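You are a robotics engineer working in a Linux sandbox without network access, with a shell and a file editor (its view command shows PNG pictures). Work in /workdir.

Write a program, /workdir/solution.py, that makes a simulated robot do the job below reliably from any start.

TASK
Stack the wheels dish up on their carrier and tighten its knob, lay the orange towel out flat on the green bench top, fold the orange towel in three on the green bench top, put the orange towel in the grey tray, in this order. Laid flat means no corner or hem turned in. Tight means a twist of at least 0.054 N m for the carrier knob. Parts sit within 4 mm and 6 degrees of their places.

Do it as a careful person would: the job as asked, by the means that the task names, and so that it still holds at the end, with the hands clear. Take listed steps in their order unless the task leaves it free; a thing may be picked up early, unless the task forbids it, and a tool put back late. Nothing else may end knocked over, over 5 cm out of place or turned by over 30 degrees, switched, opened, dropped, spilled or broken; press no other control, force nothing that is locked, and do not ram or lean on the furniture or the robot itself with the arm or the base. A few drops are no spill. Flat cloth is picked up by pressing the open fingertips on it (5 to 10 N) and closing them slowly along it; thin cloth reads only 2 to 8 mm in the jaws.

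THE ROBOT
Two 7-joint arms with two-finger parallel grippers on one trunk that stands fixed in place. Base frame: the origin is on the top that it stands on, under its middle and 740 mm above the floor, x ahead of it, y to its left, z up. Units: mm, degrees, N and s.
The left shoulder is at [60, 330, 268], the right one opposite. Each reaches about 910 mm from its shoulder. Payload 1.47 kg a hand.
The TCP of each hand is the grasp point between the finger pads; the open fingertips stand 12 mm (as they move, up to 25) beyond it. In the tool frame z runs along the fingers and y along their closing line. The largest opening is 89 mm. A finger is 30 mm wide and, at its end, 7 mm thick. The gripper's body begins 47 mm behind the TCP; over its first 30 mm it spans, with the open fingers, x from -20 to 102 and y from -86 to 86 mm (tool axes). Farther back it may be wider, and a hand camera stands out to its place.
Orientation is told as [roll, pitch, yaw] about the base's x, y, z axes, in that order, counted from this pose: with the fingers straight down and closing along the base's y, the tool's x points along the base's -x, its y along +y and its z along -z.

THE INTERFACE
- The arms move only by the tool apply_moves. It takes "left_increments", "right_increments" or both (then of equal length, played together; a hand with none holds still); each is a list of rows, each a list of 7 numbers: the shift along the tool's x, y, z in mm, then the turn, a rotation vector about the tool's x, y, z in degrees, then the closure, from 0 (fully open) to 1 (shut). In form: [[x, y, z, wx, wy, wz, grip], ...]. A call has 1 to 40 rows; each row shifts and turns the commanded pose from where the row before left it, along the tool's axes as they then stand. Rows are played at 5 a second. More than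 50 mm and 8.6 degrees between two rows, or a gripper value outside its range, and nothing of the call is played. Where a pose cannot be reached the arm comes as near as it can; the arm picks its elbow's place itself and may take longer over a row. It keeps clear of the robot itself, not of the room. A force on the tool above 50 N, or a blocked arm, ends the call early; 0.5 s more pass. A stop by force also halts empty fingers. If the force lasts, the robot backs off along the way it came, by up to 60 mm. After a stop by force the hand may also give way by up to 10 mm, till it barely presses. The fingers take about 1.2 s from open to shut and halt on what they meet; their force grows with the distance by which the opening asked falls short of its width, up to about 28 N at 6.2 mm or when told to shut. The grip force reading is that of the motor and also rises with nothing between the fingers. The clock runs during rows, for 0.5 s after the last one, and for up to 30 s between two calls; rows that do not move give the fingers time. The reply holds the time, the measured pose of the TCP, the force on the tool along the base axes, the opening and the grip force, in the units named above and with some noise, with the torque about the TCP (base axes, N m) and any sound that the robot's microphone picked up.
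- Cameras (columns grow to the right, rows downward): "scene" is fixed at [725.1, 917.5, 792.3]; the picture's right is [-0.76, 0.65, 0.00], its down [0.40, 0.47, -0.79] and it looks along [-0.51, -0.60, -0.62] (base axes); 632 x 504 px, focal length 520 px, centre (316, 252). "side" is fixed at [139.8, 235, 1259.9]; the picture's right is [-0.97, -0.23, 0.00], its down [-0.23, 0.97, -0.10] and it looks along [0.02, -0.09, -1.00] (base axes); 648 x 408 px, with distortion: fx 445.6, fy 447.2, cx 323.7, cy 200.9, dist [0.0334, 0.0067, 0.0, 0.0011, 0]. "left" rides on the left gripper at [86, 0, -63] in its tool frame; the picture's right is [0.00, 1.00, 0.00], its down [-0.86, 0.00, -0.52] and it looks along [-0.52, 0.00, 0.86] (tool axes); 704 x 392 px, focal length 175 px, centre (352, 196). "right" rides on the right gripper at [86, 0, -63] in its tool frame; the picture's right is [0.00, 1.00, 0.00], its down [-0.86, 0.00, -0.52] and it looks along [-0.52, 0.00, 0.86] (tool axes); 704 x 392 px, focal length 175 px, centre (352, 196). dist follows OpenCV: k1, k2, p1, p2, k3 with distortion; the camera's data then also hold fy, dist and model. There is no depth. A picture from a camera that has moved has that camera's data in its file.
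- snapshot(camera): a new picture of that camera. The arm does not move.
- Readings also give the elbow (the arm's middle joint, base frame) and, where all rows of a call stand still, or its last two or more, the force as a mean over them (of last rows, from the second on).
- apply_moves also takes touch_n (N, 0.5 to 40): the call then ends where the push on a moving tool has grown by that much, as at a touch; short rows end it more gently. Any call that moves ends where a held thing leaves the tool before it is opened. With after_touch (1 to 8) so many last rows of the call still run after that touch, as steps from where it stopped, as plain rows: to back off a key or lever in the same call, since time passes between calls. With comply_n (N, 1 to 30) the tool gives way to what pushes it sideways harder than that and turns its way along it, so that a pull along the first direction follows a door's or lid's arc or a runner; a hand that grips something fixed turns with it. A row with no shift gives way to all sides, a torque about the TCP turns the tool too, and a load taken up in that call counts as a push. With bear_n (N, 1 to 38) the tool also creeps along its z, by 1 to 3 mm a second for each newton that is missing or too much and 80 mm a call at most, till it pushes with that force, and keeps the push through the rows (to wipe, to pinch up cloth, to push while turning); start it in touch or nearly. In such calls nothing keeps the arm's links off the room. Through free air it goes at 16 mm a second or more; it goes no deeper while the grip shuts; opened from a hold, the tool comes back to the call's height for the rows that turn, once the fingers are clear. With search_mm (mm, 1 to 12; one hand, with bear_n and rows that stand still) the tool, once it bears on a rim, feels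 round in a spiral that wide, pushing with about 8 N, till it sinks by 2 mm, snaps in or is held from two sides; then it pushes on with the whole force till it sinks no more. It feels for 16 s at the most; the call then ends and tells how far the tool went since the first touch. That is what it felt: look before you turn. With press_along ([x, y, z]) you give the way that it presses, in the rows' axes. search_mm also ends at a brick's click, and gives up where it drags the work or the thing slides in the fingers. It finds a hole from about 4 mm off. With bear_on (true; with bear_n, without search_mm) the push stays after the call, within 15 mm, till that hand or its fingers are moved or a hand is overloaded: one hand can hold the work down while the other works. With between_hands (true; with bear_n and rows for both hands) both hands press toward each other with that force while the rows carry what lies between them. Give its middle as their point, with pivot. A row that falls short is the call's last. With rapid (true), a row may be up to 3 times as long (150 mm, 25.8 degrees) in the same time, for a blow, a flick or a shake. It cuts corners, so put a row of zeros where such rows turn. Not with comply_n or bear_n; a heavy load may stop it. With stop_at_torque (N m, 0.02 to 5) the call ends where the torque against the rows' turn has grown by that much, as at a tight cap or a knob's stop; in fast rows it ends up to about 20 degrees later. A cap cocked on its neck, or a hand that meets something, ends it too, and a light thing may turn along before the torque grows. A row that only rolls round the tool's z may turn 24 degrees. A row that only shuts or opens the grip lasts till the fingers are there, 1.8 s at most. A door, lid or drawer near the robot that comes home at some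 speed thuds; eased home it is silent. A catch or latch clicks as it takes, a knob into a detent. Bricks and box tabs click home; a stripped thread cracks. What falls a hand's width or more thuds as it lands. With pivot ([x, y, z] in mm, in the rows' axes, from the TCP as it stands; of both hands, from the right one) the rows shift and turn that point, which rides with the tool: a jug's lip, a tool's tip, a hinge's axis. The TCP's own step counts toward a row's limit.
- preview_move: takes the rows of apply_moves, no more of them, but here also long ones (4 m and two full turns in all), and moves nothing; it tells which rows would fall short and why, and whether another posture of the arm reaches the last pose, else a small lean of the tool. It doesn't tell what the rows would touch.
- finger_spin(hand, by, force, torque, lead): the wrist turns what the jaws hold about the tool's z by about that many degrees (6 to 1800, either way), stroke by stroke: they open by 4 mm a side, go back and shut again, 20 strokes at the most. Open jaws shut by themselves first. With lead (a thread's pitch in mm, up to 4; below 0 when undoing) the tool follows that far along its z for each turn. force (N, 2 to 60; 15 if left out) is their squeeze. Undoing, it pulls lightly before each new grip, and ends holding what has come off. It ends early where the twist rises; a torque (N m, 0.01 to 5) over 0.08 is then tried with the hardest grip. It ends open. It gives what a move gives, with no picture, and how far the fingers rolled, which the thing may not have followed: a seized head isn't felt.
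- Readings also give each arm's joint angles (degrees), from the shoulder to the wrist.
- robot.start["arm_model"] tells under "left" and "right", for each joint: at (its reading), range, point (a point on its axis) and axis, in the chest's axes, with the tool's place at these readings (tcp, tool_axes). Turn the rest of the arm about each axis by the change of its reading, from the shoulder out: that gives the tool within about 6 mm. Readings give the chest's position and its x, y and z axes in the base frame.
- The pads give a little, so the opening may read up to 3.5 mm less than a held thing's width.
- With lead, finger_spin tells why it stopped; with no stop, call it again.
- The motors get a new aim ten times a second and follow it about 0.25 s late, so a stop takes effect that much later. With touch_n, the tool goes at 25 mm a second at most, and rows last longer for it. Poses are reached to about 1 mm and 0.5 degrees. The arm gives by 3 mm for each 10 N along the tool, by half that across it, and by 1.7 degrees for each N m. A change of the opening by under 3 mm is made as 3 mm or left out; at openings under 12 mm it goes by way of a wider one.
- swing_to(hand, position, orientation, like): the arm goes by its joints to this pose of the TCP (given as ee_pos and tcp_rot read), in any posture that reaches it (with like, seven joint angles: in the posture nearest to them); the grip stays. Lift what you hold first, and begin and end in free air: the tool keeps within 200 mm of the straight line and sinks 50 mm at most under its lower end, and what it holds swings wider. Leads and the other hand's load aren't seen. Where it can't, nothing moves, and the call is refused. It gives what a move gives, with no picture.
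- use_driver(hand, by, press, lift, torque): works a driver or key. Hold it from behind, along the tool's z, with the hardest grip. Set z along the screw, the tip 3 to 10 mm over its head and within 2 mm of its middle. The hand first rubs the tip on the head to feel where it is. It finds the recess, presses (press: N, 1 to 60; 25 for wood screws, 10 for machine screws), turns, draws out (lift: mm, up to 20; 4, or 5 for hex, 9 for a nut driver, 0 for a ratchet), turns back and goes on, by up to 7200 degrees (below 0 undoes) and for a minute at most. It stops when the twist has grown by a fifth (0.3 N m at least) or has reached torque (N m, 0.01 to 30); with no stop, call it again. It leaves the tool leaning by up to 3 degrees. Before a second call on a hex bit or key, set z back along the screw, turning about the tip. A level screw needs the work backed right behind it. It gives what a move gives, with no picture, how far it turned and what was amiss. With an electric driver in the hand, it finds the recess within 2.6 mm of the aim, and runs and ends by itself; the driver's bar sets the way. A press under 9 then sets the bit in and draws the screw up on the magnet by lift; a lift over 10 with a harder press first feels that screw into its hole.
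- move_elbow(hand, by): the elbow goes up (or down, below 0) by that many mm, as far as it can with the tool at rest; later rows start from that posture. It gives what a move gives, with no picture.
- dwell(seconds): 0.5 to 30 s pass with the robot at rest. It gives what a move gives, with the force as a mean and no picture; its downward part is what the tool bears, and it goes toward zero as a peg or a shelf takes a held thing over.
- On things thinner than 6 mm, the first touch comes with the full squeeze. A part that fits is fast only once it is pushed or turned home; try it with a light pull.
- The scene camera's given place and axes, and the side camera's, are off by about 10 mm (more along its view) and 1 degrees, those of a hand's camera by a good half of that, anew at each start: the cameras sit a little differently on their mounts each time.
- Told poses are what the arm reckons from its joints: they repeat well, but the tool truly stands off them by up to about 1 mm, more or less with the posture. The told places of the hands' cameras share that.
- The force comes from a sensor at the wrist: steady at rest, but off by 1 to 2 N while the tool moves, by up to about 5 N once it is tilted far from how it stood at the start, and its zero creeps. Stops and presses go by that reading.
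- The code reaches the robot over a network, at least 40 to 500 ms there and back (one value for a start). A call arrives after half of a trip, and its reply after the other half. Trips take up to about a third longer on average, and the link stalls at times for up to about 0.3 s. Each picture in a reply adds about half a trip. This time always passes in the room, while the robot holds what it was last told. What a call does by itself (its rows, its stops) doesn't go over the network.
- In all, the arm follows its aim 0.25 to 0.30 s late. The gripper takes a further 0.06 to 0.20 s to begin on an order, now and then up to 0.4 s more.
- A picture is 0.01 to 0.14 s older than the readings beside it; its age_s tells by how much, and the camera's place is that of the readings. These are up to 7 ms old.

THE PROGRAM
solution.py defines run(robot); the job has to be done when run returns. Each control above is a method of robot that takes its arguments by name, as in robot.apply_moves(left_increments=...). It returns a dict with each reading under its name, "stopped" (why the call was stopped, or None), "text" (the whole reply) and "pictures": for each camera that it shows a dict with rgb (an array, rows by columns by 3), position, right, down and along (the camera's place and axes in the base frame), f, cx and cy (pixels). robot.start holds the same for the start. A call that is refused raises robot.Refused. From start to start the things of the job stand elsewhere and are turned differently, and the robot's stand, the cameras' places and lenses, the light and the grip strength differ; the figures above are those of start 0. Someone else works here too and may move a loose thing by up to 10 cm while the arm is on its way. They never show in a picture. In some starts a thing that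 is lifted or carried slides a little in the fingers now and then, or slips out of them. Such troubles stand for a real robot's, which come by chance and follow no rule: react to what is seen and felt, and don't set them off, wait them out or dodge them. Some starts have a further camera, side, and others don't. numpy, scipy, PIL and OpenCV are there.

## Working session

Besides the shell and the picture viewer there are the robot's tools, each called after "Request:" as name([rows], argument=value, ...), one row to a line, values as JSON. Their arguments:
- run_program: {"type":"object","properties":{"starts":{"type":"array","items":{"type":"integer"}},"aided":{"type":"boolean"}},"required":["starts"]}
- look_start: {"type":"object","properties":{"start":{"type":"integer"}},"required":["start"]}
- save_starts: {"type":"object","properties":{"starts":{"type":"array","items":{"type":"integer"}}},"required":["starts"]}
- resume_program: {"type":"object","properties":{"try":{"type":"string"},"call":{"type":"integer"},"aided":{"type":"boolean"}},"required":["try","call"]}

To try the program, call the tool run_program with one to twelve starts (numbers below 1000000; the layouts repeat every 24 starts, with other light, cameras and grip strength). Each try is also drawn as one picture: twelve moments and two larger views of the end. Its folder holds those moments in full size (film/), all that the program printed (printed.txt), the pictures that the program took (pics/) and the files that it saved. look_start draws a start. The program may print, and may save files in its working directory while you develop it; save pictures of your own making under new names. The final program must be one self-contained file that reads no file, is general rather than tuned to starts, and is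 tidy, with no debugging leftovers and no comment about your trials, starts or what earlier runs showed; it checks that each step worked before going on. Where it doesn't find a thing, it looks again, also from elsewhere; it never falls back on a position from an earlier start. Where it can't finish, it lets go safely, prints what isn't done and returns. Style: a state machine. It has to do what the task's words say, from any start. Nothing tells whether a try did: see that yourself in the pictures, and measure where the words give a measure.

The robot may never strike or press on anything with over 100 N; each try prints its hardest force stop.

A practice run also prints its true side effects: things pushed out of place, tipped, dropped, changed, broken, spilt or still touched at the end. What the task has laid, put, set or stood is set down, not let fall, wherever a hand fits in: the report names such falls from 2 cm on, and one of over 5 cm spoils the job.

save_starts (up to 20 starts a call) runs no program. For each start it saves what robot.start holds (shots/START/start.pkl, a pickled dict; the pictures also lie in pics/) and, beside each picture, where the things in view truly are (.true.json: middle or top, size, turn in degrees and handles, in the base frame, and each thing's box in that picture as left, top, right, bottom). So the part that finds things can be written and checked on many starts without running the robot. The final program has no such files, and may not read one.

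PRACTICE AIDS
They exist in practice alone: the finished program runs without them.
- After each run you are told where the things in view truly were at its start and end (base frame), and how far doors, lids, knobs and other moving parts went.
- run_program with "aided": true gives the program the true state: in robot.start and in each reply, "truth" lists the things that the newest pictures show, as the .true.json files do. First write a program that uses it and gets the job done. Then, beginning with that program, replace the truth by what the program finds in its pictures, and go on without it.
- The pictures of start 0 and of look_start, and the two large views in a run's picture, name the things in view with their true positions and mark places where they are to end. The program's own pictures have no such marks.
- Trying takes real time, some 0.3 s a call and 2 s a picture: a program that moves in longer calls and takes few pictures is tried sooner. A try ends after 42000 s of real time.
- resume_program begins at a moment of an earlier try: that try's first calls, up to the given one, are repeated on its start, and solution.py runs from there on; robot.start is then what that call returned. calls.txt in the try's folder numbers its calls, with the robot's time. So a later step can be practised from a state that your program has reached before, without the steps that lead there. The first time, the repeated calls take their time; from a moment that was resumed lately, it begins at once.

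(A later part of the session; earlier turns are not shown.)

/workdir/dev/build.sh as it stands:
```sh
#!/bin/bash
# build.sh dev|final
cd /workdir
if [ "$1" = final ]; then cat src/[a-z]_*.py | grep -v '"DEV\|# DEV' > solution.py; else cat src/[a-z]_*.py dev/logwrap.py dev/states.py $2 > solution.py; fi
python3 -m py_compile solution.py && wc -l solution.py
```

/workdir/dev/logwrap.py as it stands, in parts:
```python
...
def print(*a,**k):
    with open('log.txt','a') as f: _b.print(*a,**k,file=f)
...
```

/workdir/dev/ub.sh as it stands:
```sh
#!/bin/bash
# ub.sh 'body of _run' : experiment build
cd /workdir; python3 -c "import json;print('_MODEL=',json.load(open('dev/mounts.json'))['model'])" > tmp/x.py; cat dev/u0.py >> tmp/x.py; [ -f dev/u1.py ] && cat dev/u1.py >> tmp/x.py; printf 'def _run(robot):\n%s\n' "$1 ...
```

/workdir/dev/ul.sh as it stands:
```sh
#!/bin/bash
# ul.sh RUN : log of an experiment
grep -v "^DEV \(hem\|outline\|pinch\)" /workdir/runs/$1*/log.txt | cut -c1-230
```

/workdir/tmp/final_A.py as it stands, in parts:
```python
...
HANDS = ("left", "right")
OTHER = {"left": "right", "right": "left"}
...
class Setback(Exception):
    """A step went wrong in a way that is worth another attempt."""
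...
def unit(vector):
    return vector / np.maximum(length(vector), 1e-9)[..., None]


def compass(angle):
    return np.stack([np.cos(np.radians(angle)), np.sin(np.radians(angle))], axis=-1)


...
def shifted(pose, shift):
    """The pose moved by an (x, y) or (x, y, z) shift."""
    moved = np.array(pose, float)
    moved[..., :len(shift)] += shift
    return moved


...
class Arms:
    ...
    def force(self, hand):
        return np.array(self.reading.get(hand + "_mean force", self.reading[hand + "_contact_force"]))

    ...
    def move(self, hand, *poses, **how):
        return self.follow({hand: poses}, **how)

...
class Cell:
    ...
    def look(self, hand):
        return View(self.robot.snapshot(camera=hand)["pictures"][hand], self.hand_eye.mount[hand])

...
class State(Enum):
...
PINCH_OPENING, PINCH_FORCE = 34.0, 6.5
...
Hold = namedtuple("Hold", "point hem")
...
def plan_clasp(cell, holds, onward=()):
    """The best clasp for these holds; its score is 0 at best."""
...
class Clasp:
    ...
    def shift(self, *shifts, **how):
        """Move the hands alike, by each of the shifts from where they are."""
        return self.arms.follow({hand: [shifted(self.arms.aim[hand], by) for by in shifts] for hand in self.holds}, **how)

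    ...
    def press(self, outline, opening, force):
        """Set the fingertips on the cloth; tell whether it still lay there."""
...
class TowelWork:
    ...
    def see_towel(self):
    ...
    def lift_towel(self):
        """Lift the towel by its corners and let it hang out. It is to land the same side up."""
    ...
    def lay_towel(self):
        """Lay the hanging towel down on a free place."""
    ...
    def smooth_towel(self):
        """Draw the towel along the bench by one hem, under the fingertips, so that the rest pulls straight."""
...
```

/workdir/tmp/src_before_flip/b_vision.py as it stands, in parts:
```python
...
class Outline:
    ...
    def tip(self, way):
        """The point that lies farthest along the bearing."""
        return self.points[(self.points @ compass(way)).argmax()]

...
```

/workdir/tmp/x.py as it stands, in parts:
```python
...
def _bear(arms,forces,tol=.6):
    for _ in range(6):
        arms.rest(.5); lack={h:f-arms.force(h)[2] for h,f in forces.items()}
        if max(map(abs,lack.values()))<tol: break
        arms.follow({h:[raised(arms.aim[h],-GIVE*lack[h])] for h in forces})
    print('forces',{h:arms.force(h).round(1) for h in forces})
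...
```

```bash
cd /workdir && sed -n '/^class Arms/,$p' src/a_core.py; cat src/z_run.py
```

```text
class Arms:
    """Moves the two arms by poses in the base frame and keeps their latest readings."""

    def __init__(self, robot):
        self.robot, self.reading = robot, robot.start
        self.linkage = {hand: Linkage(hand, robot.start["arm_model"][hand], robot.start["chest position"])
                        for hand in HANDS}
        self.aim = {hand: self.pose(hand) for hand in HANDS}
        self.opening = {hand: self.width(hand) for hand in HANDS}
        self.was_hindered = False  # on the last way through free air; the next one is then felt out slowly

    def pose(self, hand):
        turn = Rotation.from_euler("xyz", self.reading[hand + "_tcp_rot"], degrees=True)
        pose = pose_of(self.reading[hand + "_ee_pos"], turn.as_matrix() * [-1, 1, -1])
        by_joint = azimuth(hand, pose) + SIDE[hand] * self.joints(hand)[6]
        pose[3] = by_joint + wrap(pose[3] - by_joint)
        return pose

    def joints(self, hand):
        return self.reading[hand + "_joint angles"]

    def width(self, hand):
        return float(np.clip(self.reading[hand + "_gripper_width"], 0.0, OPEN))

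    def force(self, hand):
        return np.array(self.reading.get(hand + "_mean force", self.reading[hand + "_contact_force"]))

    def holds(self, hand):
        return self.opening[hand] == 0.0 and self.width(hand) > 1.15

    def body(self, hand):
        return Body(hand, self.aim[hand], self.width(hand), first_joint=self.joints(hand)[0])

    def note(self, reply, hands=()):
        """Take in a reply. A hand that was stopped or fell short goes on from where it is."""
        self.reading = reply
        for hand in hands:
            pose = self.pose(hand)
            if reply["stopped"] or length(pose - self.aim[hand]) > 8.0:
                self.aim[hand] = pose
        return reply["stopped"]

    def take_over(self, reply, hand):
        """Go on from wherever a built-in skill has left the hand."""
        self.reading = reply
        self.aim[hand] = self.pose(hand)

    def rest(self, seconds):
        self.note(self.robot.dwell(seconds=seconds))

    def follow(self, paths, opening=None, step=40.0, turn=8.0, **options):
        """Lead each hand through its poses, in step with the other. Returns why it stopped, or None.

        `opening` and `step` (mm a row) are one value, or one for each pose.
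        """
        count = len(next(iter(paths.values())))
        steps = np.broadcast_to(step, count)
        tracks = {hand: [np.append(self.aim[hand], self.opening[hand])] for hand in paths}
        for index in range(count):
            goals = {hand: np.append(path[index], self.opening[hand] if opening is None
                                     else np.broadcast_to(opening, count)[index]) for hand, path in paths.items()}
            changes = [goals[hand] - tracks[hand][-1] for hand in paths]
            rows = max(max(length(c[:3]) / steps[index], length(c[3:6]) / turn) for c in changes)
            for hand, track in tracks.items():
                track.extend(resampled([track[-1], goals[hand]], max(1, math.ceil(rows - 1e-6)) + 1)[1:])
        return self.play({hand: np.array(track) for hand, track in tracks.items()}, options)

    def play(self, tracks, options):
        """Send the tracks in calls of up to 40 rows. An elbow that would stray too far is raised, or else swung forward."""
        first, last, lifted, swung = 0, len(next(iter(tracks.values()))) - 1, set(), set()
        while first < last:
            clear = {hand: self.linkage[hand].clear_steps(self.joints(hand), track[first:first + 41, :6])
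                     for hand, track in tracks.items()}
            cramped = min(clear, key=clear.get)
            end = first + clear[cramped][0]
            if (cramped, first) in lifted:
                end = max(end, first + min(4, *(steps[1] for steps in clear.values())))
                if end == first and (cramped, first) in swung:
                    return "there is no room for the elbow"
                if end == first:
                    swung.add((cramped, first))
                    print("DEV swung", cramped, self.robot.n)
                    self.swing(cramped, self.aim[cramped], self.linkage[cramped].off_the_wall(self.joints(cramped)))
                    continue
            if end > first:
                rows = {hand + "_increments": self.rows(track[first:end + 1]) for hand, track in tracks.items()}
                reply = self.robot.apply_moves(**rows, **options)
                for hand, track in tracks.items():
                    self.aim[hand], self.opening[hand] = track[end, :6].copy(), track[end, 6]
                if self.note(reply, tracks):
                    return reply["stopped"]
                if any(length(self.aim[hand][:3] - track[end, :3]) > 35.0 for hand, track in tracks.items()):
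                    return "an arm fell short"
            if end < min(first + 40, last):
                lifted.add((cramped, end))
                self.note(self.robot.move_elbow(hand=cramped, by=250))
            first = end
        return None

    @staticmethod
    def rows(track):
        axes = axes_of(track[:, :6])
        into_tool = np.swapaxes(axes[:-1], 1, 2)
        shifts = (into_tool @ np.diff(track[:, :3], axis=0)[..., None])[..., 0]
        turns = Rotation.from_matrix(into_tool @ axes[1:]).as_rotvec(degrees=True)
        closures = np.clip(1.0 - track[1:, 6] / OPEN, 0.0, 1.0)
        return np.column_stack([shifts, turns, closures]).round(4).tolist()

    def move(self, hand, *poses, **how):
        return self.follow({hand: poses}, **how)

    def grip(self, hand, opening):
        return self.move(hand, self.aim[hand], opening=opening)

    def swing(self, hand, pose, like):
        """Go to the pose by the joints, in the posture nearest to these angles."""
        orientation = Rotation.from_matrix(axes_of(pose) * [-1, 1, -1]).as_euler("xyz", degrees=True)
        reply = self.robot.swing_to(hand=hand, position=pose[:3].tolist(), orientation=orientation.tolist(), like=like.tolist())
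        self.take_over(reply, hand)

    def settle(self, hand, pose):
        """Go to a nearby pose in free air and work off what the arm lacks of it."""
        self.move(hand, pose, step=15.0)
        lack = pose - self.pose(hand)
        if length(lack[:2]) > 1.5 or length(lack[4:]) > 1.0:
            self.move(hand, self.aim[hand] + 0.7 * lack)

    def route(self, hand, goal, blocks, opening, load, other, apart):
        """The first way with room to spare that stays `apart` from the other arm, else the roomiest: (margin, poses)."""
        best = (-math.inf, None)
        for path in routes(hand, self.aim[hand], goal):
            body = Body(hand, resampled(path, 3 * len(path) - 2), opening, load)
            room = body.room(blocks)
            margin = min(room.min() - min(room[0] - 2.0, room[-1] - 2.0, 12.0), body.gap_to(other).min() - apart)
            if margin > best[0]:
                best = (margin, path)
            if margin >= 0.0:
                break
        return best

    def stages(self, goals, blocks, opening, load):
        """The paths to the goals: both hands at once where they keep apart, else one after the other."""
        wide = {hand: max(self.width(hand), opening or 0.0) for hand in HANDS}
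        now = {hand: self.body(hand) for hand in HANDS}
        then = {hand: Body(hand, goals[hand], wide[hand]) if hand in goals else now[hand] for hand in HANDS}
        apart = min(now["left"].gap_to(now["right"]), then["left"].gap_to(then["right"]), 45.0) - 4.0

        def way(hand, bodies):
            return self.route(hand, goals[hand], blocks, wide[hand], load, bodies[OTHER[hand]], apart)

        late = {hand: way(hand, then) for hand in goals}
        count = max(len(path) for _, path in late.values())
        stages = [{hand: resampled(path, count) for hand, (_, path) in late.items()}]
        margin = min(margin for margin, _ in late.values())
        if len(goals) == 2:
            gaps = Body("left", stages[0]["left"], wide["left"]).gap_to(Body("right", stages[0]["right"], wide["right"]))
            if gaps.min() < apart or margin < 0.0:
                early = {hand: way(hand, now) for hand in HANDS}
                lead = max(HANDS, key=lambda hand: min(early[hand][0], late[OTHER[hand]][0]))
                margin = min(early[lead][0], late[OTHER[lead]][0])
                stages = [{lead: early[lead][1]}, {OTHER[lead]: late[OTHER[lead]][1]}]
        if margin < -12.0:
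            raise NoWay("there is no clear way for the arm")
        return stages

    def travel(self, goals, blocks, opening=None, load=0.0):
        """Bring one hand or both through free air to their goals."""
        pace = dict(step=28.0, turn=8.4) if load else dict(rapid=True, step=70.0, turn=23.0)
        pace = dict(step=12.0, turn=4.0, touch_n=12.0) if self.was_hindered else pace
        for stage in self.stages(goals, blocks, opening, load) if goals else []:
            self.was_hindered = True
            stopped = self.follow({hand: [*path[1:], path[-1]] for hand, path in stage.items()}, opening, **pace)
            if stopped:
                raise Setback(stopped)
            for hand in stage:
                if length(self.pose(hand) - goals[hand]) > 8.0:
                    self.move(hand, goals[hand], step=15.0, turn=4.0, touch_n=12.0)
                if length(self.pose(hand) - goals[hand]) > 8.0:
                    raise Setback(f"the {hand} arm fell short of its goal")
            self.was_hindered = False


# ----------------------------------------------------------------------------- state machine

TIME_LIMIT = 4500.0  # s; then the robot gives up
MOST_VISITS = {State.FREE_HANDS: 20, State.RETRIEVE_WHEEL: 10, State.SET_ASIDE: 14, State.TURN_OVER: 14, State.TAKE_OFF_WHEEL: 6, State.TIGHTEN_KNOB: 6,
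               State.LIFT_TOWEL: 36, State.LAY_TOWEL: 60, State.SMOOTH_TOWEL: 60, State.SCOOP_TOWEL: 30, State.CHECK_TOWEL: 150}
TAKING_HOLD = (State.LIFT_TOWEL, State.SMOOTH_TOWEL, State.BRUSH_CORNER, State.FOLD_TOWEL, State.SCOOP_TOWEL)


class Job:
    def __init__(self, robot):
        self.robot, self.cell = robot, Cell(robot)
        self.carrier, self.towel = CarrierWork(self.cell), TowelWork(self.cell)
        self.handlers = {
            State.SURVEY: self.survey,
            State.CHECK_CARRIER: self.carrier.check_carrier,
            State.RETRIEVE_WHEEL: self.carrier.retrieve_wheel,
            State.PICK_PART: self.carrier.pick_part,
            State.TURN_OVER: self.carrier.turn_over,
            State.SET_ASIDE: self.carrier.set_aside,
            State.BRING_OVER_ROD: self.carrier.bring_over_rod,
            State.THREAD_WHEEL: self.carrier.thread_wheel,
            State.TAKE_OFF_WHEEL: self.carrier.take_off_wheel,
            State.START_KNOB: self.carrier.start_knob,
            State.TIGHTEN_KNOB: self.carrier.tighten_knob,
            State.CHECK_TOWEL: self.towel.check_towel,
            State.LIFT_TOWEL: self.towel.lift_towel,
            State.REGAIN_TOWEL: self.towel.regain_towel,
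            State.LAY_TOWEL: self.towel.lay_towel,
            State.SMOOTH_TOWEL: self.towel.smooth_towel,
            State.BRUSH_CORNER: self.towel.brush_corner,
            State.FOLD_TOWEL: self.towel.fold_towel,
            State.SCOOP_TOWEL: self.towel.scoop_towel,
            State.STOW_TOWEL: self.towel.stow_towel,
            State.CHECK_TRAY: self.towel.check_tray,
            State.FREE_HANDS: self.free_hands,
        }

    def survey(self):
        self.cell.survey()
        if self.cell.carrier is None:
            raise Setback("the carrier is not in view")
        return State.CHECK_TOWEL if self.carrier.knob_is_tight else State.CHECK_CARRIER

    def free_hands(self):
        self.cell.free_hands()
        return State.SURVEY

    def step(self, state):
        """Run one state and return the next."""
        try:
            return self.handlers[state]()
        except (Setback, self.robot.Refused) as trouble:
            print(f"{state.name}: {trouble}")
            return self.recovery(state, trouble)

    def recovery(self, state, trouble):
        """The state that follows a setback."""
        if state is State.BRING_OVER_ROD and self.carrier.holds_part():
            return State.SET_ASIDE
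        if state in (State.LIFT_TOWEL, State.LAY_TOWEL) and self.towel.may_lay_again():
            return State.REGAIN_TOWEL
        if state in (State.SCOOP_TOWEL, State.STOW_TOWEL) and self.towel.may_stow_again():
            return State.STOW_TOWEL
        if state in TAKING_HOLD and isinstance(trouble, NoWay):
            return State.CHECK_TOWEL
        return State.FREE_HANDS

    def undone(self):
        steps = {"stack the wheels": self.cell.stacked == WHEEL_COUNT, "tighten the knob": self.carrier.knob_is_tight,
                 "lay the towel out flat": self.towel.was_flat, "fold the towel in three": self.towel.is_pleated,
                 "put the towel in the tray": self.towel.is_stowed}
        return [step for step, done in steps.items() if not done]

    def run(self):
        state, visits = State.SURVEY, Counter()
        while (state is not State.DONE and visits[state] < MOST_VISITS.get(state, 40)
               and (self.cell.arms.reading["clock"] < TIME_LIMIT or any(map(self.cell.arms.holds, HANDS)))):
            visits[state] += 1
            print("DEV", state.name, self.robot.n, self.cell.arms.reading["clock"], self.cell.stacked, self.cell.carrier)
            if state is State.CHECK_TOWEL and visits[state] == 1: print("DEV mounts", {h: m.round(3).tolist() for h, m in self.cell.hand_eye.mount.items()})
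            state = self.step(state)
        try:
            self.cell.free_hands()
            self.cell.park()
        except (Setback, self.robot.Refused) as trouble:
            print(f"The arms are not parked: {trouble}")
        print("Not done: " + ", ".join(self.undone()) if self.undone() else "The job is done.")


def run(robot):
    Job(robot).run()
```

```bash
cd /workdir && cat > dev/u1.py <<'EOF'
def _flip(T,tip):
    T.next_hem=-3*unit(tip.point-T.shape.centre) if hasattr(tip,'point') else -3*unit(tip[0]-T.shape.centre)
    T.spreads=[0.5]; s=T.lift_towel(); print('lift',s)
    T.lay_side*=-1; T.lay_towel()
def _iron(T,tip,force=2.5,hold_n=12.,far=200.,lead=15.,beyond=5.,look=True):
    cell,arms=T.cell,T.arms; corner,out,b=tip; run=2*b+lead+beyond; best=None
    for h in HANDS:
        holds={h:Hold(corner-(2*b+lead)*compass(out),out+90.),OTHER[h]:Hold(corner-(2*b+lead+far-50)*compass(out),out+90.)}
        cl=plan_clasp(cell,{k:holds[k] for k in HANDS})
        if best is None or cl.score>best[0].score: best=cl,h
    cl,h=best; print('iron: brush',h,cl.score,corner.round(),round(out),round(b)); o=OTHER[h]
    cl.press(T.outline,0.,3.); _bear(arms,{h:force,o:hold_n})
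    for k in range(3):
        arms.move(h,shifted(arms.aim[h],run/3*compass(out)),step=4.); print(arms.force(h).round(1),arms.force(o).round(1))
        if look: cell.look(h)
    cl.shift((0,0,35.),(0,0,70.),opening=[0.,PINCH_OPENING],step=20.)
EOF
grep -n "Tip = \|def square_tip" -A14 src/b_vision.py | head -60; dev/ub.sh '    T=_fresh(robot,31).towel; tip=_judge(T,"before"); _flip(T,tip); tip=_judge(T,"flip"); print("CALL",robot.n); _iron(T,tip); tip=_judge(T,"iron")'
```

```text
349:Tip = namedtuple("Tip", "point way bluntness")
350-Oblong = namedtuple("Oblong", "centre angle length width")
351-
352-
353-def oblong_corners(oblong, inset=0.0):
354-    """Far left, far right, near left and near right corner, looking along the oblong's angle."""
355-    half = np.array([oblong.length, oblong.width]) / 2 - inset
356-    return oblong.centre + turned(np.array([(1, 1), (1, -1), (-1, 1), (-1, -1)]) * half, oblong.angle)
357-
358-
359-class Outline:
360-    """The towel's outline in plan, counterclockwise, as one view shows it."""
361-
362-    STEP = 2.0
363-
--
388:    def square_tip(self, way):
389-        """The square corner that the two sides would make along this diagonal, and how far the cloth falls short of it."""
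390-        tip, sides = self.tip(way), compass(way + np.array([-45.0, 45.0]))
391-        lack = ((self.points[length(self.points - tip) < 60.0] - tip) @ sides.T).max(0) @ sides
392-        return Tip(tip + lack, way, lack @ compass(way))
393-
394-    def shortfalls(self, one, two):
395-        """How far the outline falls short of the straight line between two of its points, all along it."""
396-        return np.array([-self.depth(point) for point in resampled([one, two], 25)])
397-
398-    def is_still_in(self, view, near):
399-        """Whether a later view shows this outline around the given point."""
400-        points = level_grid(near - 48.0, near + 49.0, 6.0, 2.0).reshape(-1, 3)
401-        depths = np.array([self.depth(point) for point in points])
402-        parallax = 8.0 if self.area > 0.85 * self.box.length * self.box.width else 18.0
2644 solution.py
```

Request:
resume_program(try="042_start31", call=342, aided=true)

```text
start 31: the program ran to its end; ended at 900 s after 65 calls; force stops 0; side effects: none; picture: runs/045_start31/film.png
truly, at the start (base frame, mm): wheel carrier middle [419.0, 278.0, 64.0], turned 156.0 degrees; dish wheel middle [319.0, 76.0, 13.0], turned 172.0 degrees; dish wheel middle [163.0, 77.0, 13.0], turned 6.0 degrees; dish wheel middle [258.0, 315.0, 13.0], turned -42.0 degrees; dish wheel middle [229.0, 216.0, 13.0], turned 127.0 degrees; carrier knob middle [441.0, 116.0, 9.0], turned 95.0 degrees; orange towel middle [344.0, -176.0, 13.0], its own corners [[296.0, -246.0, 1.0], [262.0, -158.0, 1.0], [496.0, -143.0, 4.0], [399.0, -209.0, 9.0]], 38% lying open; green bench top top [180.0, -120.0, 0.0], turned 90.0 degrees; grey tray top [315.0, -448.0, 4.0], turned 116.0 degrees; grey tray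 middle [315.0, -448.0, 13.0], turned 116.0 degrees
truly, at the end (base frame, mm): wheel carrier middle [419.0, 277.0, 64.0], turned 156.0 degrees; dish wheel middle [419.0, 278.0, 79.0], turned 172.0 degrees; dish wheel middle [419.0, 277.0, 105.0], turned 5.0 degrees; dish wheel middle [420.0, 278.0, 27.0], turned 162.0 degrees; dish wheel middle [420.0, 277.0, 53.0], turned 127.0 degrees; carrier knob middle [419.0, 277.0, 126.0], turned -31.0 degrees; orange towel middle [248.0, 14.0, 3.0], its own corners [[415.0, 140.0, 1.0], [389.0, -56.0, 2.0], [96.0, -135.0, 1.0], [82.0, 105.0, 19.0]], 90% lying open; green bench top top [180.0, -120.0, 0.0], turned 90.0 degrees; grey tray top [315.0, -448.0, 4.0], turned 116.0 degrees
```

```bash
cd /workdir && dev/ul.sh 045 | tail -22; cat dev/upics.py | head -30; ls runs/045_start31/pics | grep png | tr '\n' ' '
```

```text
RESULT before blunt [26, 12] flaw [18, 4] sides 5 22 [[437, 140, 1], [410, -83, 1], [93, -130, 1], [96, 114, 21]] 0.99 # 8
DEV corners 0 [(np.float64(4.2), -22), (np.float64(1.5), -7), (np.float64(1.4), -3), (np.float64(1.4), -6), (np.float64(1.3), -3)]
DEV unwind right -67
DEV widths [2.0, 0.0]
lift State.CHECK_TOWEL
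DEV site [305.   0.   0. 241.]
DEV side same 0
DEV carry -0.3 [476.   0.   4.  90. 241.]
RESULT flip blunt [18, 25] flaw [9, 17] sides 23 22 [[408, 154, 1], [392, -71, 1], [77, -126, 1], [87, 112, 19]] 0.96 # 33
CALL 33
iron: brush right -4.0 [ 428. -100.] 319 25
DEV unwind right -51
forces {'right': array([-0.7,  0.2,  3.4]), 'left': array([-2.2,  2.5, 13.6])}
[-2.8  2.1  4.5] [-0.6  0.9 10.9]
[-2.6  2.9  4.6] [ 0.7 -0.3  9.3]
[-3.6  3.2  6.3] [ 2.4 -1.8  7.6]
RESULT iron blunt [16, 18] flaw [7, 23] sides 32 11 [[415, 140, 1], [389, -56, 2], [96, -135, 1], [82, 105, 19]] 0.9 # 65
"""upics.py RUN : plan views (all hand pictures) of an experiment, cropped round (x,y) with half size h"""
import sys; sys.path.insert(0,'/workdir/dev')
from reflat import *
run=glob.glob('/workdir/runs/'+sys.argv[1]+'*')[0].split('/')[-1]; c=np.array(sys.argv[2:4],float); h=float(sys.argv[4]); N=260; tiles=[]
for f in sorted(glob.glob('/workdir/runs/'+run+'/pics/*t.png'),key=lambda f:int(f.split('/')[-1].split('_')[0])):
    n=int(f.split('/')[-1].split('_')[0]); d=json.load(open(f[:-3]+'json')); d={k:(np.array(x) if isinstance(x,list) else x) for k,x in d.items()}; d['file']=f
    if n==0: continue
    w=S.View(rgb(d))
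    if d['position'][2]<150: im=cv2.resize(d['rgb'][100:330,237:467],(N,N))
    else:
        if not w.shows(np.r_[c,2.]) or S.length(c-d['position'][:2])>1.3*d['position'][2]: continue
        g=np.stack(np.meshgrid(np.linspace(h,-h,N),np.linspace(h,-h,N),indexing='ij'),-1)+c
        uv=w.project(np.concatenate([g,np.full((N,N,1),2.)],-1).reshape(-1,3)).reshape(N,N,2).astype(np.float32); im=cv2.remap(d['rgb'],uv[...,0],uv[...,1],cv2.INTER_CUBIC)
    cv2.putText(im,str(n),(2,14),0,.5,(255,255,255),1); tiles.append(im)
tiles=tiles[-18:]; tiles+=[np.zeros_like(tiles[0])]*(-len(tiles)%6)
Image.fromarray(np.vstack([np.hstack(tiles[i:i+6]) for i in range(0,len(tiles),6)])).save('/workdir/tmp/a.png')
393_left.png 395_scene.png 397_left.png 399_left.png 401_left.png 412_left.png 423_left.png 425_left.png 427_left.png 432_left.png 447_right.png 450_right.png 452_right.png 456_right.png 458_right.png 460_right.png 
```

View /workdir/runs/045_start31/film.png

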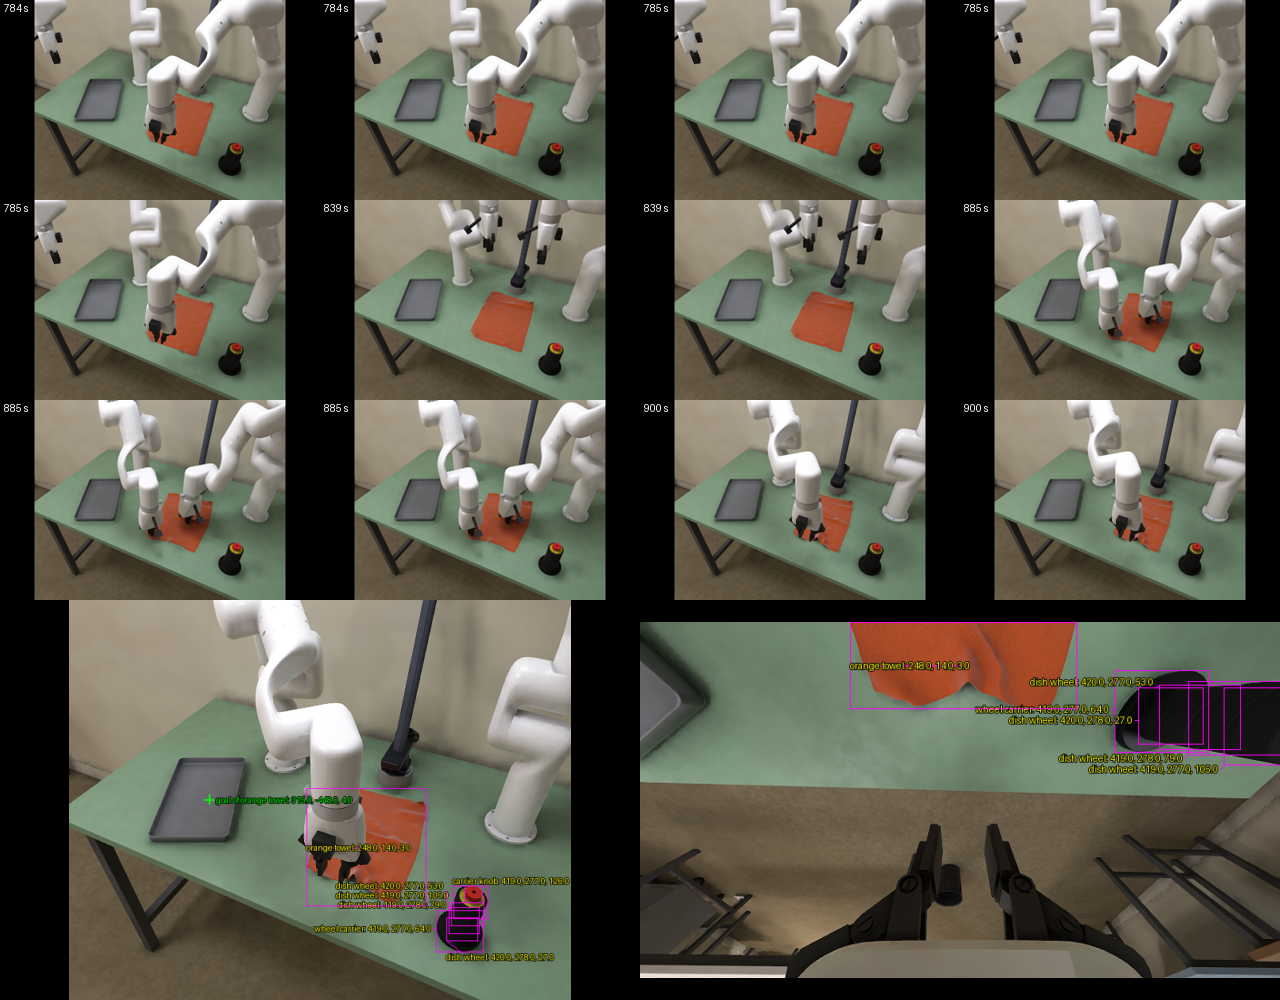

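```bash
cd /workdir && python3 - <<'EOF'
s=open('dev/u1.py').read()
s=s.replace("""    T.spreads=[0.5]; s=T.lift_towel(); print('lift',s)
""","""    for _ in range(4):
        T.spreads=[0.5]; s=T.lift_towel(); print('lift',s)
        if s is State.LAY_TOWEL: break
        T.see_towel()
""")
open('dev/u1.py','w').write(s)
EOF
dev/ub.sh '    T=_fresh(robot,31).towel; tip=_judge(T,"before"); _flip(T,tip); tip=_judge(T,"flip"); print("CALL",robot.n); _iron(T,tip); tip=_judge(T,"iron")'
```

```text
2647 solution.py
```

Request:
resume_program(try="042_start31", call=342, aided=true)

```text
start 31: the program ran to its end; ended at 965 s after 94 calls; force stops 0; side effects: none; picture: runs/046_start31/film.png
truly, at the start (base frame, mm): wheel carrier middle [419.0, 278.0, 64.0], turned 156.0 degrees; dish wheel middle [319.0, 76.0, 13.0], turned 172.0 degrees; dish wheel middle [163.0, 77.0, 13.0], turned 6.0 degrees; dish wheel middle [258.0, 315.0, 13.0], turned -42.0 degrees; dish wheel middle [229.0, 216.0, 13.0], turned 127.0 degrees; carrier knob middle [441.0, 116.0, 9.0], turned 95.0 degrees; orange towel middle [344.0, -176.0, 13.0], its own corners [[296.0, -246.0, 1.0], [262.0, -158.0, 1.0], [496.0, -143.0, 4.0], [399.0, -209.0, 9.0]], 38% lying open; green bench top top [180.0, -120.0, 0.0], turned 90.0 degrees; grey tray top [315.0, -448.0, 4.0], turned 116.0 degrees; grey tray middle [315.0, -448.0, 13.0], turned 116.0 degrees
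truly, at the end (base frame, mm): wheel carrier middle [419.0, 277.0, 64.0], turned 156.0 degrees; dish wheel middle [419.0, 278.0, 79.0], turned 172.0 degrees; dish wheel middle [419.0, 277.0, 105.0], turned 5.0 degrees; dish wheel middle [420.0, 278.0, 27.0], turned 162.0 degrees; dish wheel middle [420.0, 277.0, 53.0], turned 127.0 degrees; carrier knob middle [419.0, 277.0, 126.0], turned -31.0 degrees; orange towel middle [275.0, -21.0, 2.0], its own corners [[135.0, 128.0, 14.0], [148.0, -75.0, 7.0], [420.0, -166.0, 11.0], [449.0, 62.0, 1.0]], 94% lying open; green bench top top [180.0, -120.0, 0.0], turned 90.0 degrees; grey tray top [315.0, -448.0, 4.0], turned 116.0 degrees; grey tray middle [315.0, -448.0, 13.0], turned 116.0 degrees
```

```bash
cd /workdir; dev/ul.sh 046 | tail -22;  ls runs/046_start31/pics | grep png | tr '\n' ' '
```

```text
DEV unwind right -67
DEV widths [8.9, 0.0]
lift State.CHECK_TOWEL
DEV corners 0 [(np.float64(3.3), -34), (np.float64(1.6), -7), (np.float64(1.3), -3), (np.float64(1.0), -4), (np.float64(1.0), -6)]
DEV widths [2.0, 1.3]
lift State.CHECK_TOWEL
DEV corners 0 [(np.float64(3.1), -80), (np.float64(1.5), -7), (np.float64(1.3), -3), (np.float64(1.1), -6), (np.float64(1.1), -9)]
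DEV unwind right -58
DEV widths [3.3, 2.6]
DEV carry -0.1 [244.   9. 366.  87. 205.]
lift State.LAY_TOWEL
DEV site [305.   0.   0. 215.]
DEV side same 180
DEV carry -0.3 [134.   0.   4.  90. 215.]
RESULT flip blunt [15, 15] flaw [6, 6] sides 21 76 [[113, 116, 14], [146, -92, 2], [392, -189, 11], [424, 42, 1]] 0.9 # 61
CALL 61
iron: brush left -3.0 [446.  56.] 393 15
forces {'left': array([-1. ,  0.8,  2.6]), 'right': array([-2. ,  0.2, 10.1])}
[-2.  -0.9  2.8] [-1.5  0.2 10.4]
[-2.9 -1.2  3.6] [ 0.6  1.1 10.1]
[-2.8 -2.3  4.3] [0.7 1.4 8.7]
RESULT iron blunt [12, 26] flaw [3, 17] sides 21 56 [[135, 128, 14], [148, -75, 7], [420, -166, 11], [449, 62, 1]] 0.94 # 94
393_left.png 395_scene.png 397_left.png 399_left.png 401_left.png 410_left.png 421_left.png 425_left.png 432_left.png 438_left.png 452_right.png 455_right.png 457_right.png 463_left.png 478_left.png 480_left.png 482_left.png 486_left.png 488_left.png 490_left.png 
```

```bash
cd /workdir && python3 dev/upics.py 046 280 -20 230
```

```text
(no output)
```

View /workdir/tmp/a.png

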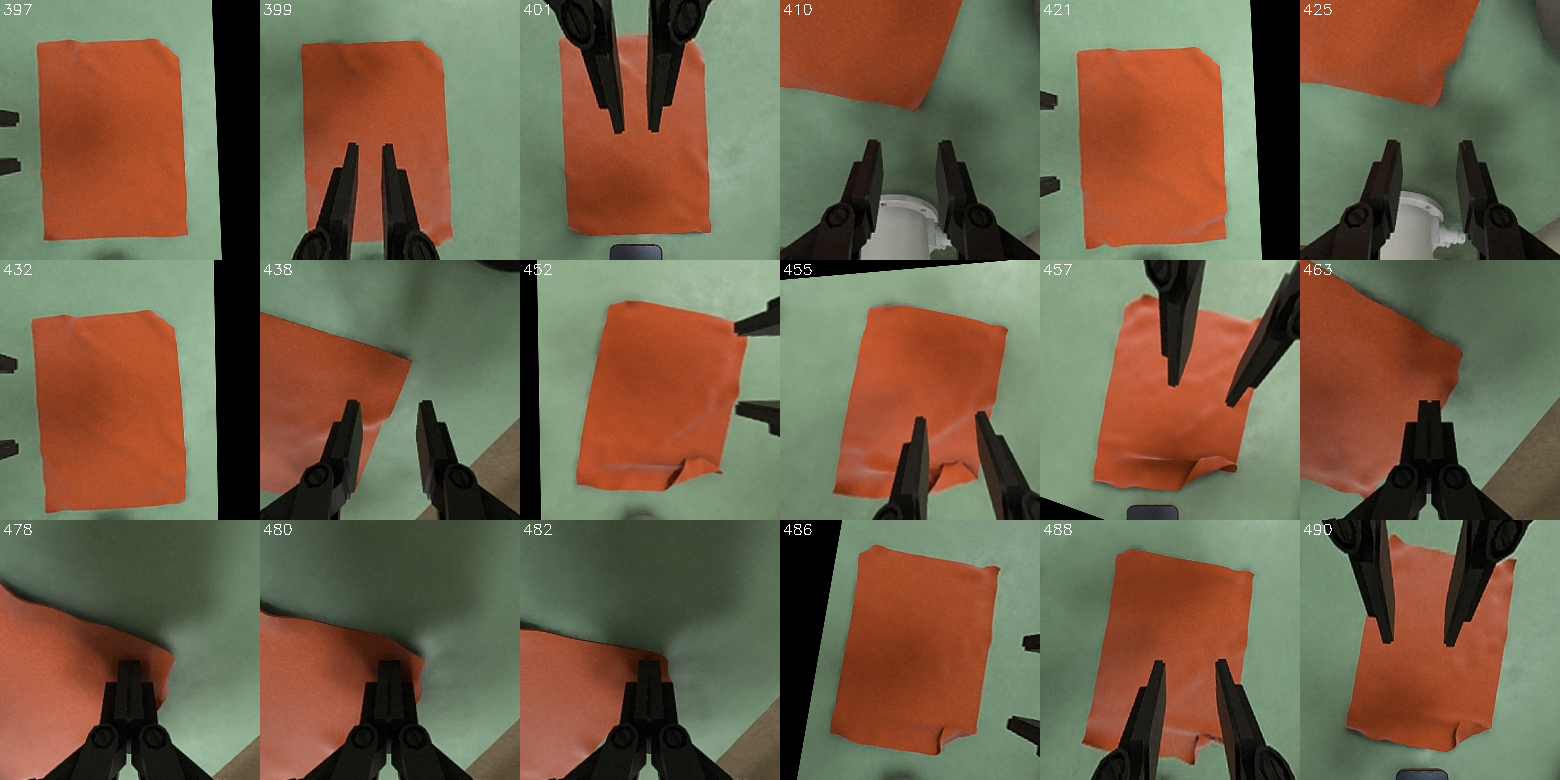

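```bash
cd /workdir && dev/ub.sh '    T=_fresh(robot,31).towel; tip=_judge(T,"before"); _flip(T,tip); tip=_judge(T,"flip"); print("CALL",robot.n)
    for k in range(4):
        _iron(T,tip); tip=_judge(T,"iron")'
```

```text
2649 solution.py
```

Request:
resume_program(try="042_start31", call=342, aided=true)

```text
start 31: the program ran to its end; ended at 1173 s after 230 calls; force stops 0; side effects: none; picture: runs/047_start31/film.png
truly, at the start (base frame, mm): wheel carrier middle [419.0, 278.0, 64.0], turned 156.0 degrees; dish wheel middle [319.0, 76.0, 13.0], turned 172.0 degrees; dish wheel middle [163.0, 77.0, 13.0], turned 6.0 degrees; dish wheel middle [258.0, 315.0, 13.0], turned -42.0 degrees; dish wheel middle [229.0, 216.0, 13.0], turned 127.0 degrees; carrier knob middle [441.0, 116.0, 9.0], turned 95.0 degrees; orange towel middle [344.0, -176.0, 13.0], its own corners [[296.0, -246.0, 1.0], [262.0, -158.0, 1.0], [496.0, -143.0, 4.0], [399.0, -209.0, 9.0]], 38% lying open; green bench top top [180.0, -120.0, 0.0], turned 90.0 degrees; grey tray top [315.0, -448.0, 4.0], turned 116.0 degrees; grey tray middle [315.0, -448.0, 13.0], turned 116.0 degrees
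truly, at the end (base frame, mm): wheel carrier middle [419.0, 277.0, 64.0], turned 156.0 degrees; dish wheel middle [419.0, 278.0, 79.0], turned -144.0 degrees; dish wheel middle [419.0, 278.0, 105.0], turned 61.0 degrees; dish wheel middle [419.0, 278.0, 27.0], turned -164.0 degrees; dish wheel middle [419.0, 277.0, 53.0], turned 161.0 degrees; carrier knob middle [419.0, 277.0, 126.0], turned -30.0 degrees; orange towel middle [257.0, 4.0, 2.0], its own corners [[410.0, 145.0, 4.0], [410.0, -58.0, 1.0], [115.0, -150.0, 1.0], [75.0, 89.0, 18.0]], 92% lying open; green bench top top [180.0, -120.0, 0.0], turned 90.0 degrees; grey tray top [315.0, -448.0, 4.0], turned 116.0 degrees
```

```bash
cd /workdir; dev/ul.sh 047 | grep -v DEV | tail -32; sed -i 's/tiles=tiles\[-18:\]/tiles=tiles[-int((sys.argv+[18])[5]):]/' dev/upics.py; python3 dev/upics.py 047 280 -20 230 24
```

```text
RESULT before blunt [26, 12] flaw [17, 4] sides 4 23 [[437, 140, 1], [410, -83, 1], [93, -130, 1], [96, 114, 21]] 0.99 # 8
lift State.CHECK_TOWEL
lift State.CHECK_TOWEL
lift State.CHECK_TOWEL
lift State.CHECK_TOWEL
RESULT flip blunt [8, 26] flaw [2, 18] sides 23 6 [[406, 147, 4], [383, -70, 1], [68, -118, 1], [66, 127, 20]] 0.97 # 86
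CALL 86
iron: brush right -4.0 [ 419. -102.] 317 26
forces {'right': array([-0.4,  0.3,  1.7]), 'left': array([-0.7,  3.5, 15.4])}
[-0.9  0.7  1.5] [-0.4  3.2 16.2]
[-2.7  2.3  3.3] [ 0.4  1.3 12.8]
[-0.6  0.3  0.7] [ 1.   0.3 10.7]
RESULT iron blunt [6, 20] flaw [-2, 12] sides 24 4 [[409, 141, 4], [389, -68, 1], [80, -128, 1], [69, 113, 18]] 0.93 # 117
iron: brush right -4.0 [423. -96.] 319 20
forces {'right': array([-0.6,  0.1,  3.5]), 'left': array([-0.3,  2.2, 11.5])}
[-1.5  0.9  2.5] [-0.1  1.7 10.8]
[-3.3  2.3  3.8] [0.8 0.  9.3]
[-2.9  2.3  5.1] [1.  0.  9.3]
RESULT iron blunt [8, 19] flaw [0, 11] sides 28 5 [[412, 137, 4], [399, -69, 1], [95, -136, 1], [73, 105, 18]] 0.93 # 152
iron: brush right -4.0 [433. -95.] 322 19
forces {'right': array([-0.8,  0.1,  3.6]), 'left': array([-1.2,  0.9, 10.1])}
[-1.4  0.5  2. ] [-1.3  0.8 10.2]
[-3.1  1.9  4.2] [ 0.3 -0.2  8.7]
[-0.6  0.3  0.9] [0.1 0.  8.8]
RESULT iron blunt [8, 19] flaw [-1, 12] sides 28 7 [[411, 142, 4], [403, -63, 1], [104, -143, 1], [75, 98, 19]] 0.92 # 188
iron: brush right -3.635510611831819 [438. -89.] 323 19
forces {'right': array([-0.4,  0.3,  1.7]), 'left': array([-2.3,  1.3, 13.4])}
[-1.   0.5  1.7] [-2.3  1.2 12.8]
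[-3.   1.7  4.3] [-0.9 -0.1 11.9]
[-3.   1.7  4.5] [-0.7 -0.3 11.5]
RESULT iron blunt [8, 22] flaw [-1, 13] sides 30 6 [[410, 145, 4], [410, -58, 1], [115, -150, 1], [75, 89, 18]] 0.92 # 230
```

View /workdir/tmp/a.png

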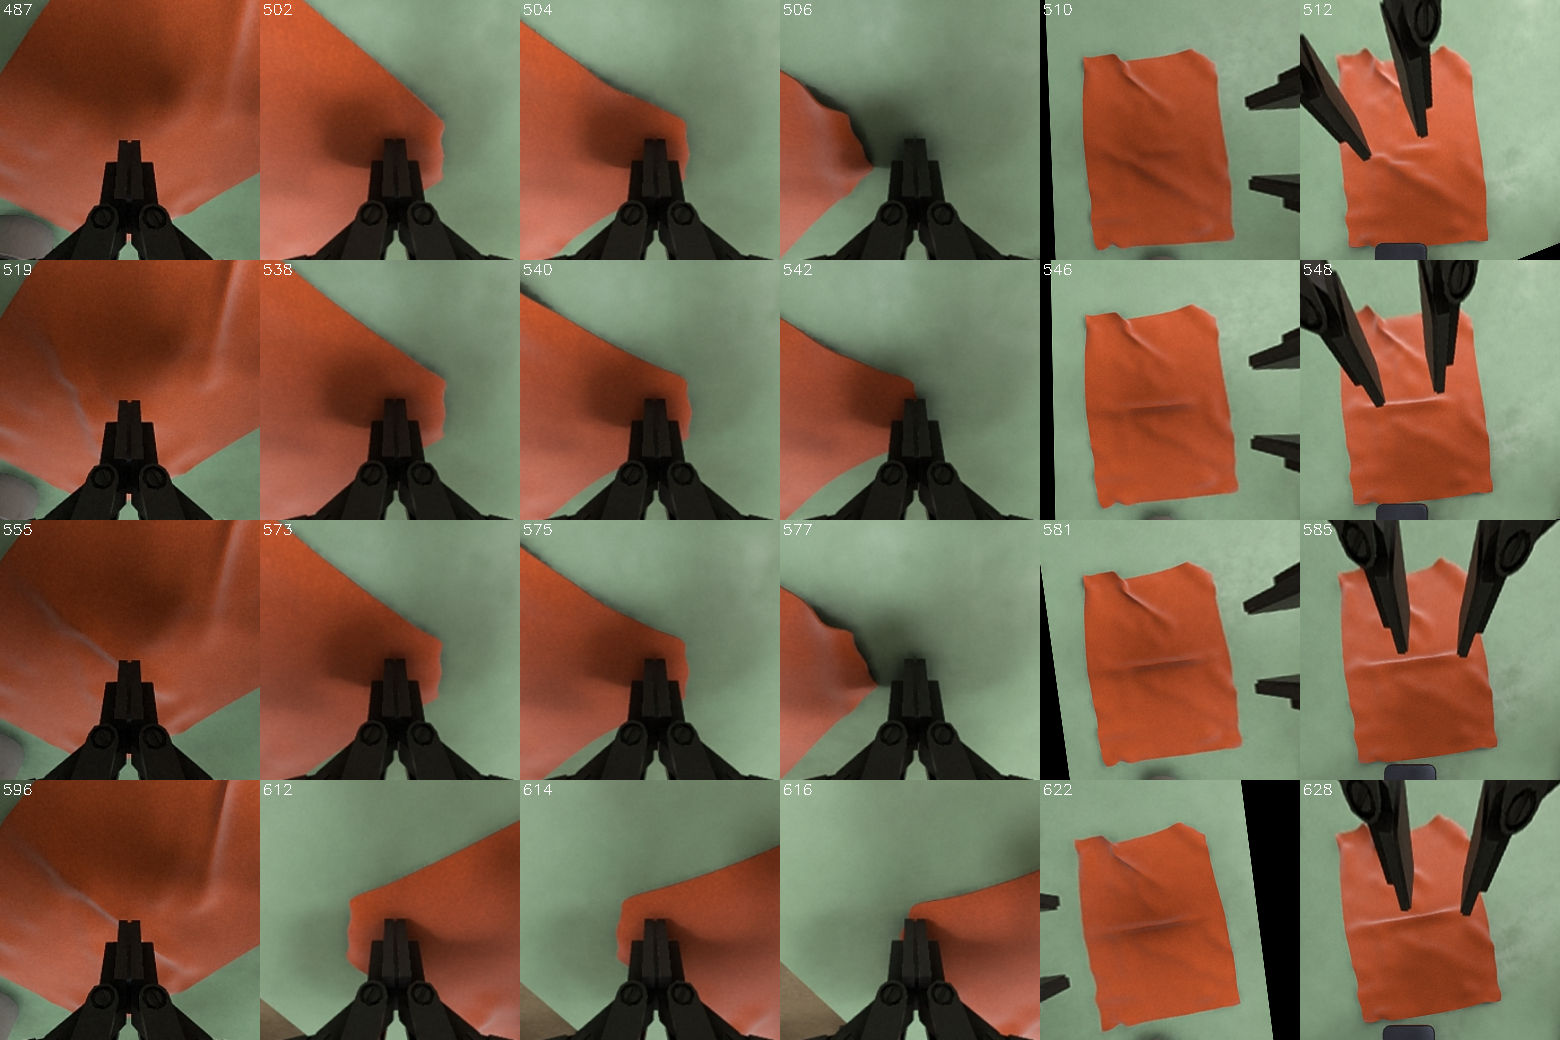

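```bash
cd /workdir && grep "DEV \(widths\|pinch\|corners\)" runs/047*/log.txt runs/046*/log.txt -h | cut -c1-200 | sed 's/np.float64//g; s/array//g' | head -26; cat dev/liftstat.py | head -30
```

```text
DEV corners 0 [((4.1), -22), ((1.5), -7), ((1.3), -3), ((1.3), -6), ((1.3), -3)]
DEV pinch [([ 98., 117.,  25., -75.,   2.,  -7.]), ([ 110., -117.,   25.,  -36.,   -6.,    4.])]
DEV widths [2.0, 1.3]
DEV corners 0 [((3.7), -22), ((2.0), -15), ((1.6), 0), ((1.6), -3), ((1.5), -7)]
DEV pinch [([ 89., 118.,  25., -69.,   3.,  -7.]), ([  95., -114.,   25.,  -38.,   -6.,    5.])]
DEV widths [2.3, 0.0]
DEV corners 0 [((2.7), -36), ((1.9), -44), ((1.7), 0), ((1.7), -3), ((1.5), -7)]
DEV pinch [([ 88., 114.,  25., -76.,   2.,  -7.]), ([  91., -110.,   25.,  -37.,   -6.,    4.])]
DEV widths [2.0, 0.0]
DEV corners 0 [((2.5), -78), ((2.2), -93), ((2.0), -75), ((1.9), 0), ((1.9), -3)]
DEV pinch [([386., 129.,  24.,   7.,   0.,   0.]), ([118., 111.,  24., 161.,  -0.,   0.])]
DEV widths [3.3, 0.7]
DEV pinch [([260.,  47.,  24.,  47.,   0.,   0.]), ([370., -56.,  24.,  47.,   0.,   0.])]
DEV pinch [([267.,  38.,  24.,  49.,   0.,   0.]), ([381., -60.,  24.,  49.,   0.,   0.])]
DEV pinch [([273.,  31.,  24.,  52.,   0.,   0.]), ([391., -62.,  24.,  52.,   0.,   0.])]
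DEV pinch [([275.,  32.,  24.,  53.,   0.,   0.]), ([ 395.,  -57.,   24., -112.,   -0.,   -0.])]
DEV corners 0 [((4.1), -22), ((1.5), -7), ((1.3), -3), ((1.3), -6), ((1.3), -3)]
DEV pinch [([ 98., 117.,  25., -74.,   2.,  -7.]), ([ 110., -119.,   25.,  -51.,   -5.,    6.])]
DEV widths [8.9, 0.0]
DEV corners 0 [((3.3), -34), ((1.6), -7), ((1.3), -3), ((1.0), -4), ((1.0), -6)]
DEV pinch [([ 84., 116.,  25., -72.,   2.,  -7.]), ([ 104., -116.,   25.,  -39.,   -6.,    5.])]
DEV widths [2.0, 1.3]
DEV corners 0 [((3.1), -80), ((1.5), -7), ((1.3), -3), ((1.1), -6), ((1.1), -9)]
DEV pinch [([394., 134.,  24., 113.,  -0.,   0.]), ([382., -84.,  24.,  50.,   0.,   0.])]
DEV widths [3.3, 2.6]
DEV pinch [([409.,  31.,  24., 108.,  -0.,   0.]), ([284., -51.,  24., -57.,   0.,  -0.])]
"""liftstat.py globs: what lifts of the open towel brought"""
import sys,re,glob,numpy as np
rows=[]
for run in sorted(sum((glob.glob('/workdir/runs/'+g) for g in sys.argv[1:]),[])):
    try: L=open(run+'/log.txt').read().split('\n')
    except OSError: continue
    cyc=[dict(flaws=[],sp=[],drags=[],turn=False,side=None,span=None,n=0,brush=False,hems=[],sides=[])]
    for l in L:
        w=re.sub(r'[\[\],]',' ',l).split()
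        if len(w)<2 or w[0]!='DEV': continue
        k=w[1]; c=cyc[-1]
        if k=='LIFT_TOWEL': cyc.append(dict(flaws=[],sp=[],drags=[],turn=False,side=None,span=None,n=int(w[2]),brush=False,hems=[],sides=[]))
        elif k=='FOLD_TOWEL': c['fold']=True
        elif c.get('fold'): continue
        elif k=='flip': c['turn']=True
        elif k=='side': c['side']=w[2]
        elif k=='site': c['span']=float(w[5])
        elif k=='flat': c['flaws'].append(float(w[4])); c['sides'].append((float(w[2]),float(w[3])))
        elif k=='outline': c['sp'].append(float(w[7]))
        elif k=='drag': c['drags'].append(float(w[3]))
        elif k=='brush': c['brush']=True
    for i,(a,b) in enumerate(zip(cyc,cyc[1:])):
        if a['flaws'] and b['span'] and b['sp'] and not a.get('fold'):
            flipped=b['turn']!=(b['side']=='flip')
            rows.append((run[-12:].replace('_start','/'),b['n'],i,b['turn'],flipped,b['span'],a['flaws'][-1],a['brush'],[d for d in a['drags']],min(b['flaws']) if b['flaws'] else 99,b['sp'][-1],b['drags']))
for fl in (False,True):
  for lw in (False,True):
    R=[r for r in rows if r[4]==fl and (r[5]>254)==lw]
    if not R: continue
    print('flipped' if fl else 'same','lengthwise' if lw else 'short hem',len(R),'flat after',sum(r[9]<3 for r in R),'under 8',sum(r[9]<8 for r in R),'over 25',sum(r[9]>25 for r in R))
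```

```bash
cd /workdir && python3 - <<'EOF'
s=open('dev/u1.py').read()
s=s.replace("T.next_hem=-3*unit(tip.point-T.shape.centre) if hasattr(tip,'point') else -3*unit(tip[0]-T.shape.centre)","T.next_hem=12*compass(0.)")
s=s.replace("    T.lay_side*=-1; T.lay_towel()","    else: raise Setback('no lift')\n    T.lay_side*=-1; T.lay_towel()")
s+='''
def _drag(T):
    T.flaws=[99.]; T.smooth_towel()
'''
open('dev/u1.py','w').write(s)
EOF
dev/ub.sh '    T=_fresh(robot,31).towel; T.see_towel(); _flip(T,None); tip=_judge(T,"flip"); _drag(T); tip=_judge(T,"drag")
    for k in range(2):
        _iron(T,tip); tip=_judge(T,"iron")'
```

```text
2653 solution.py
```

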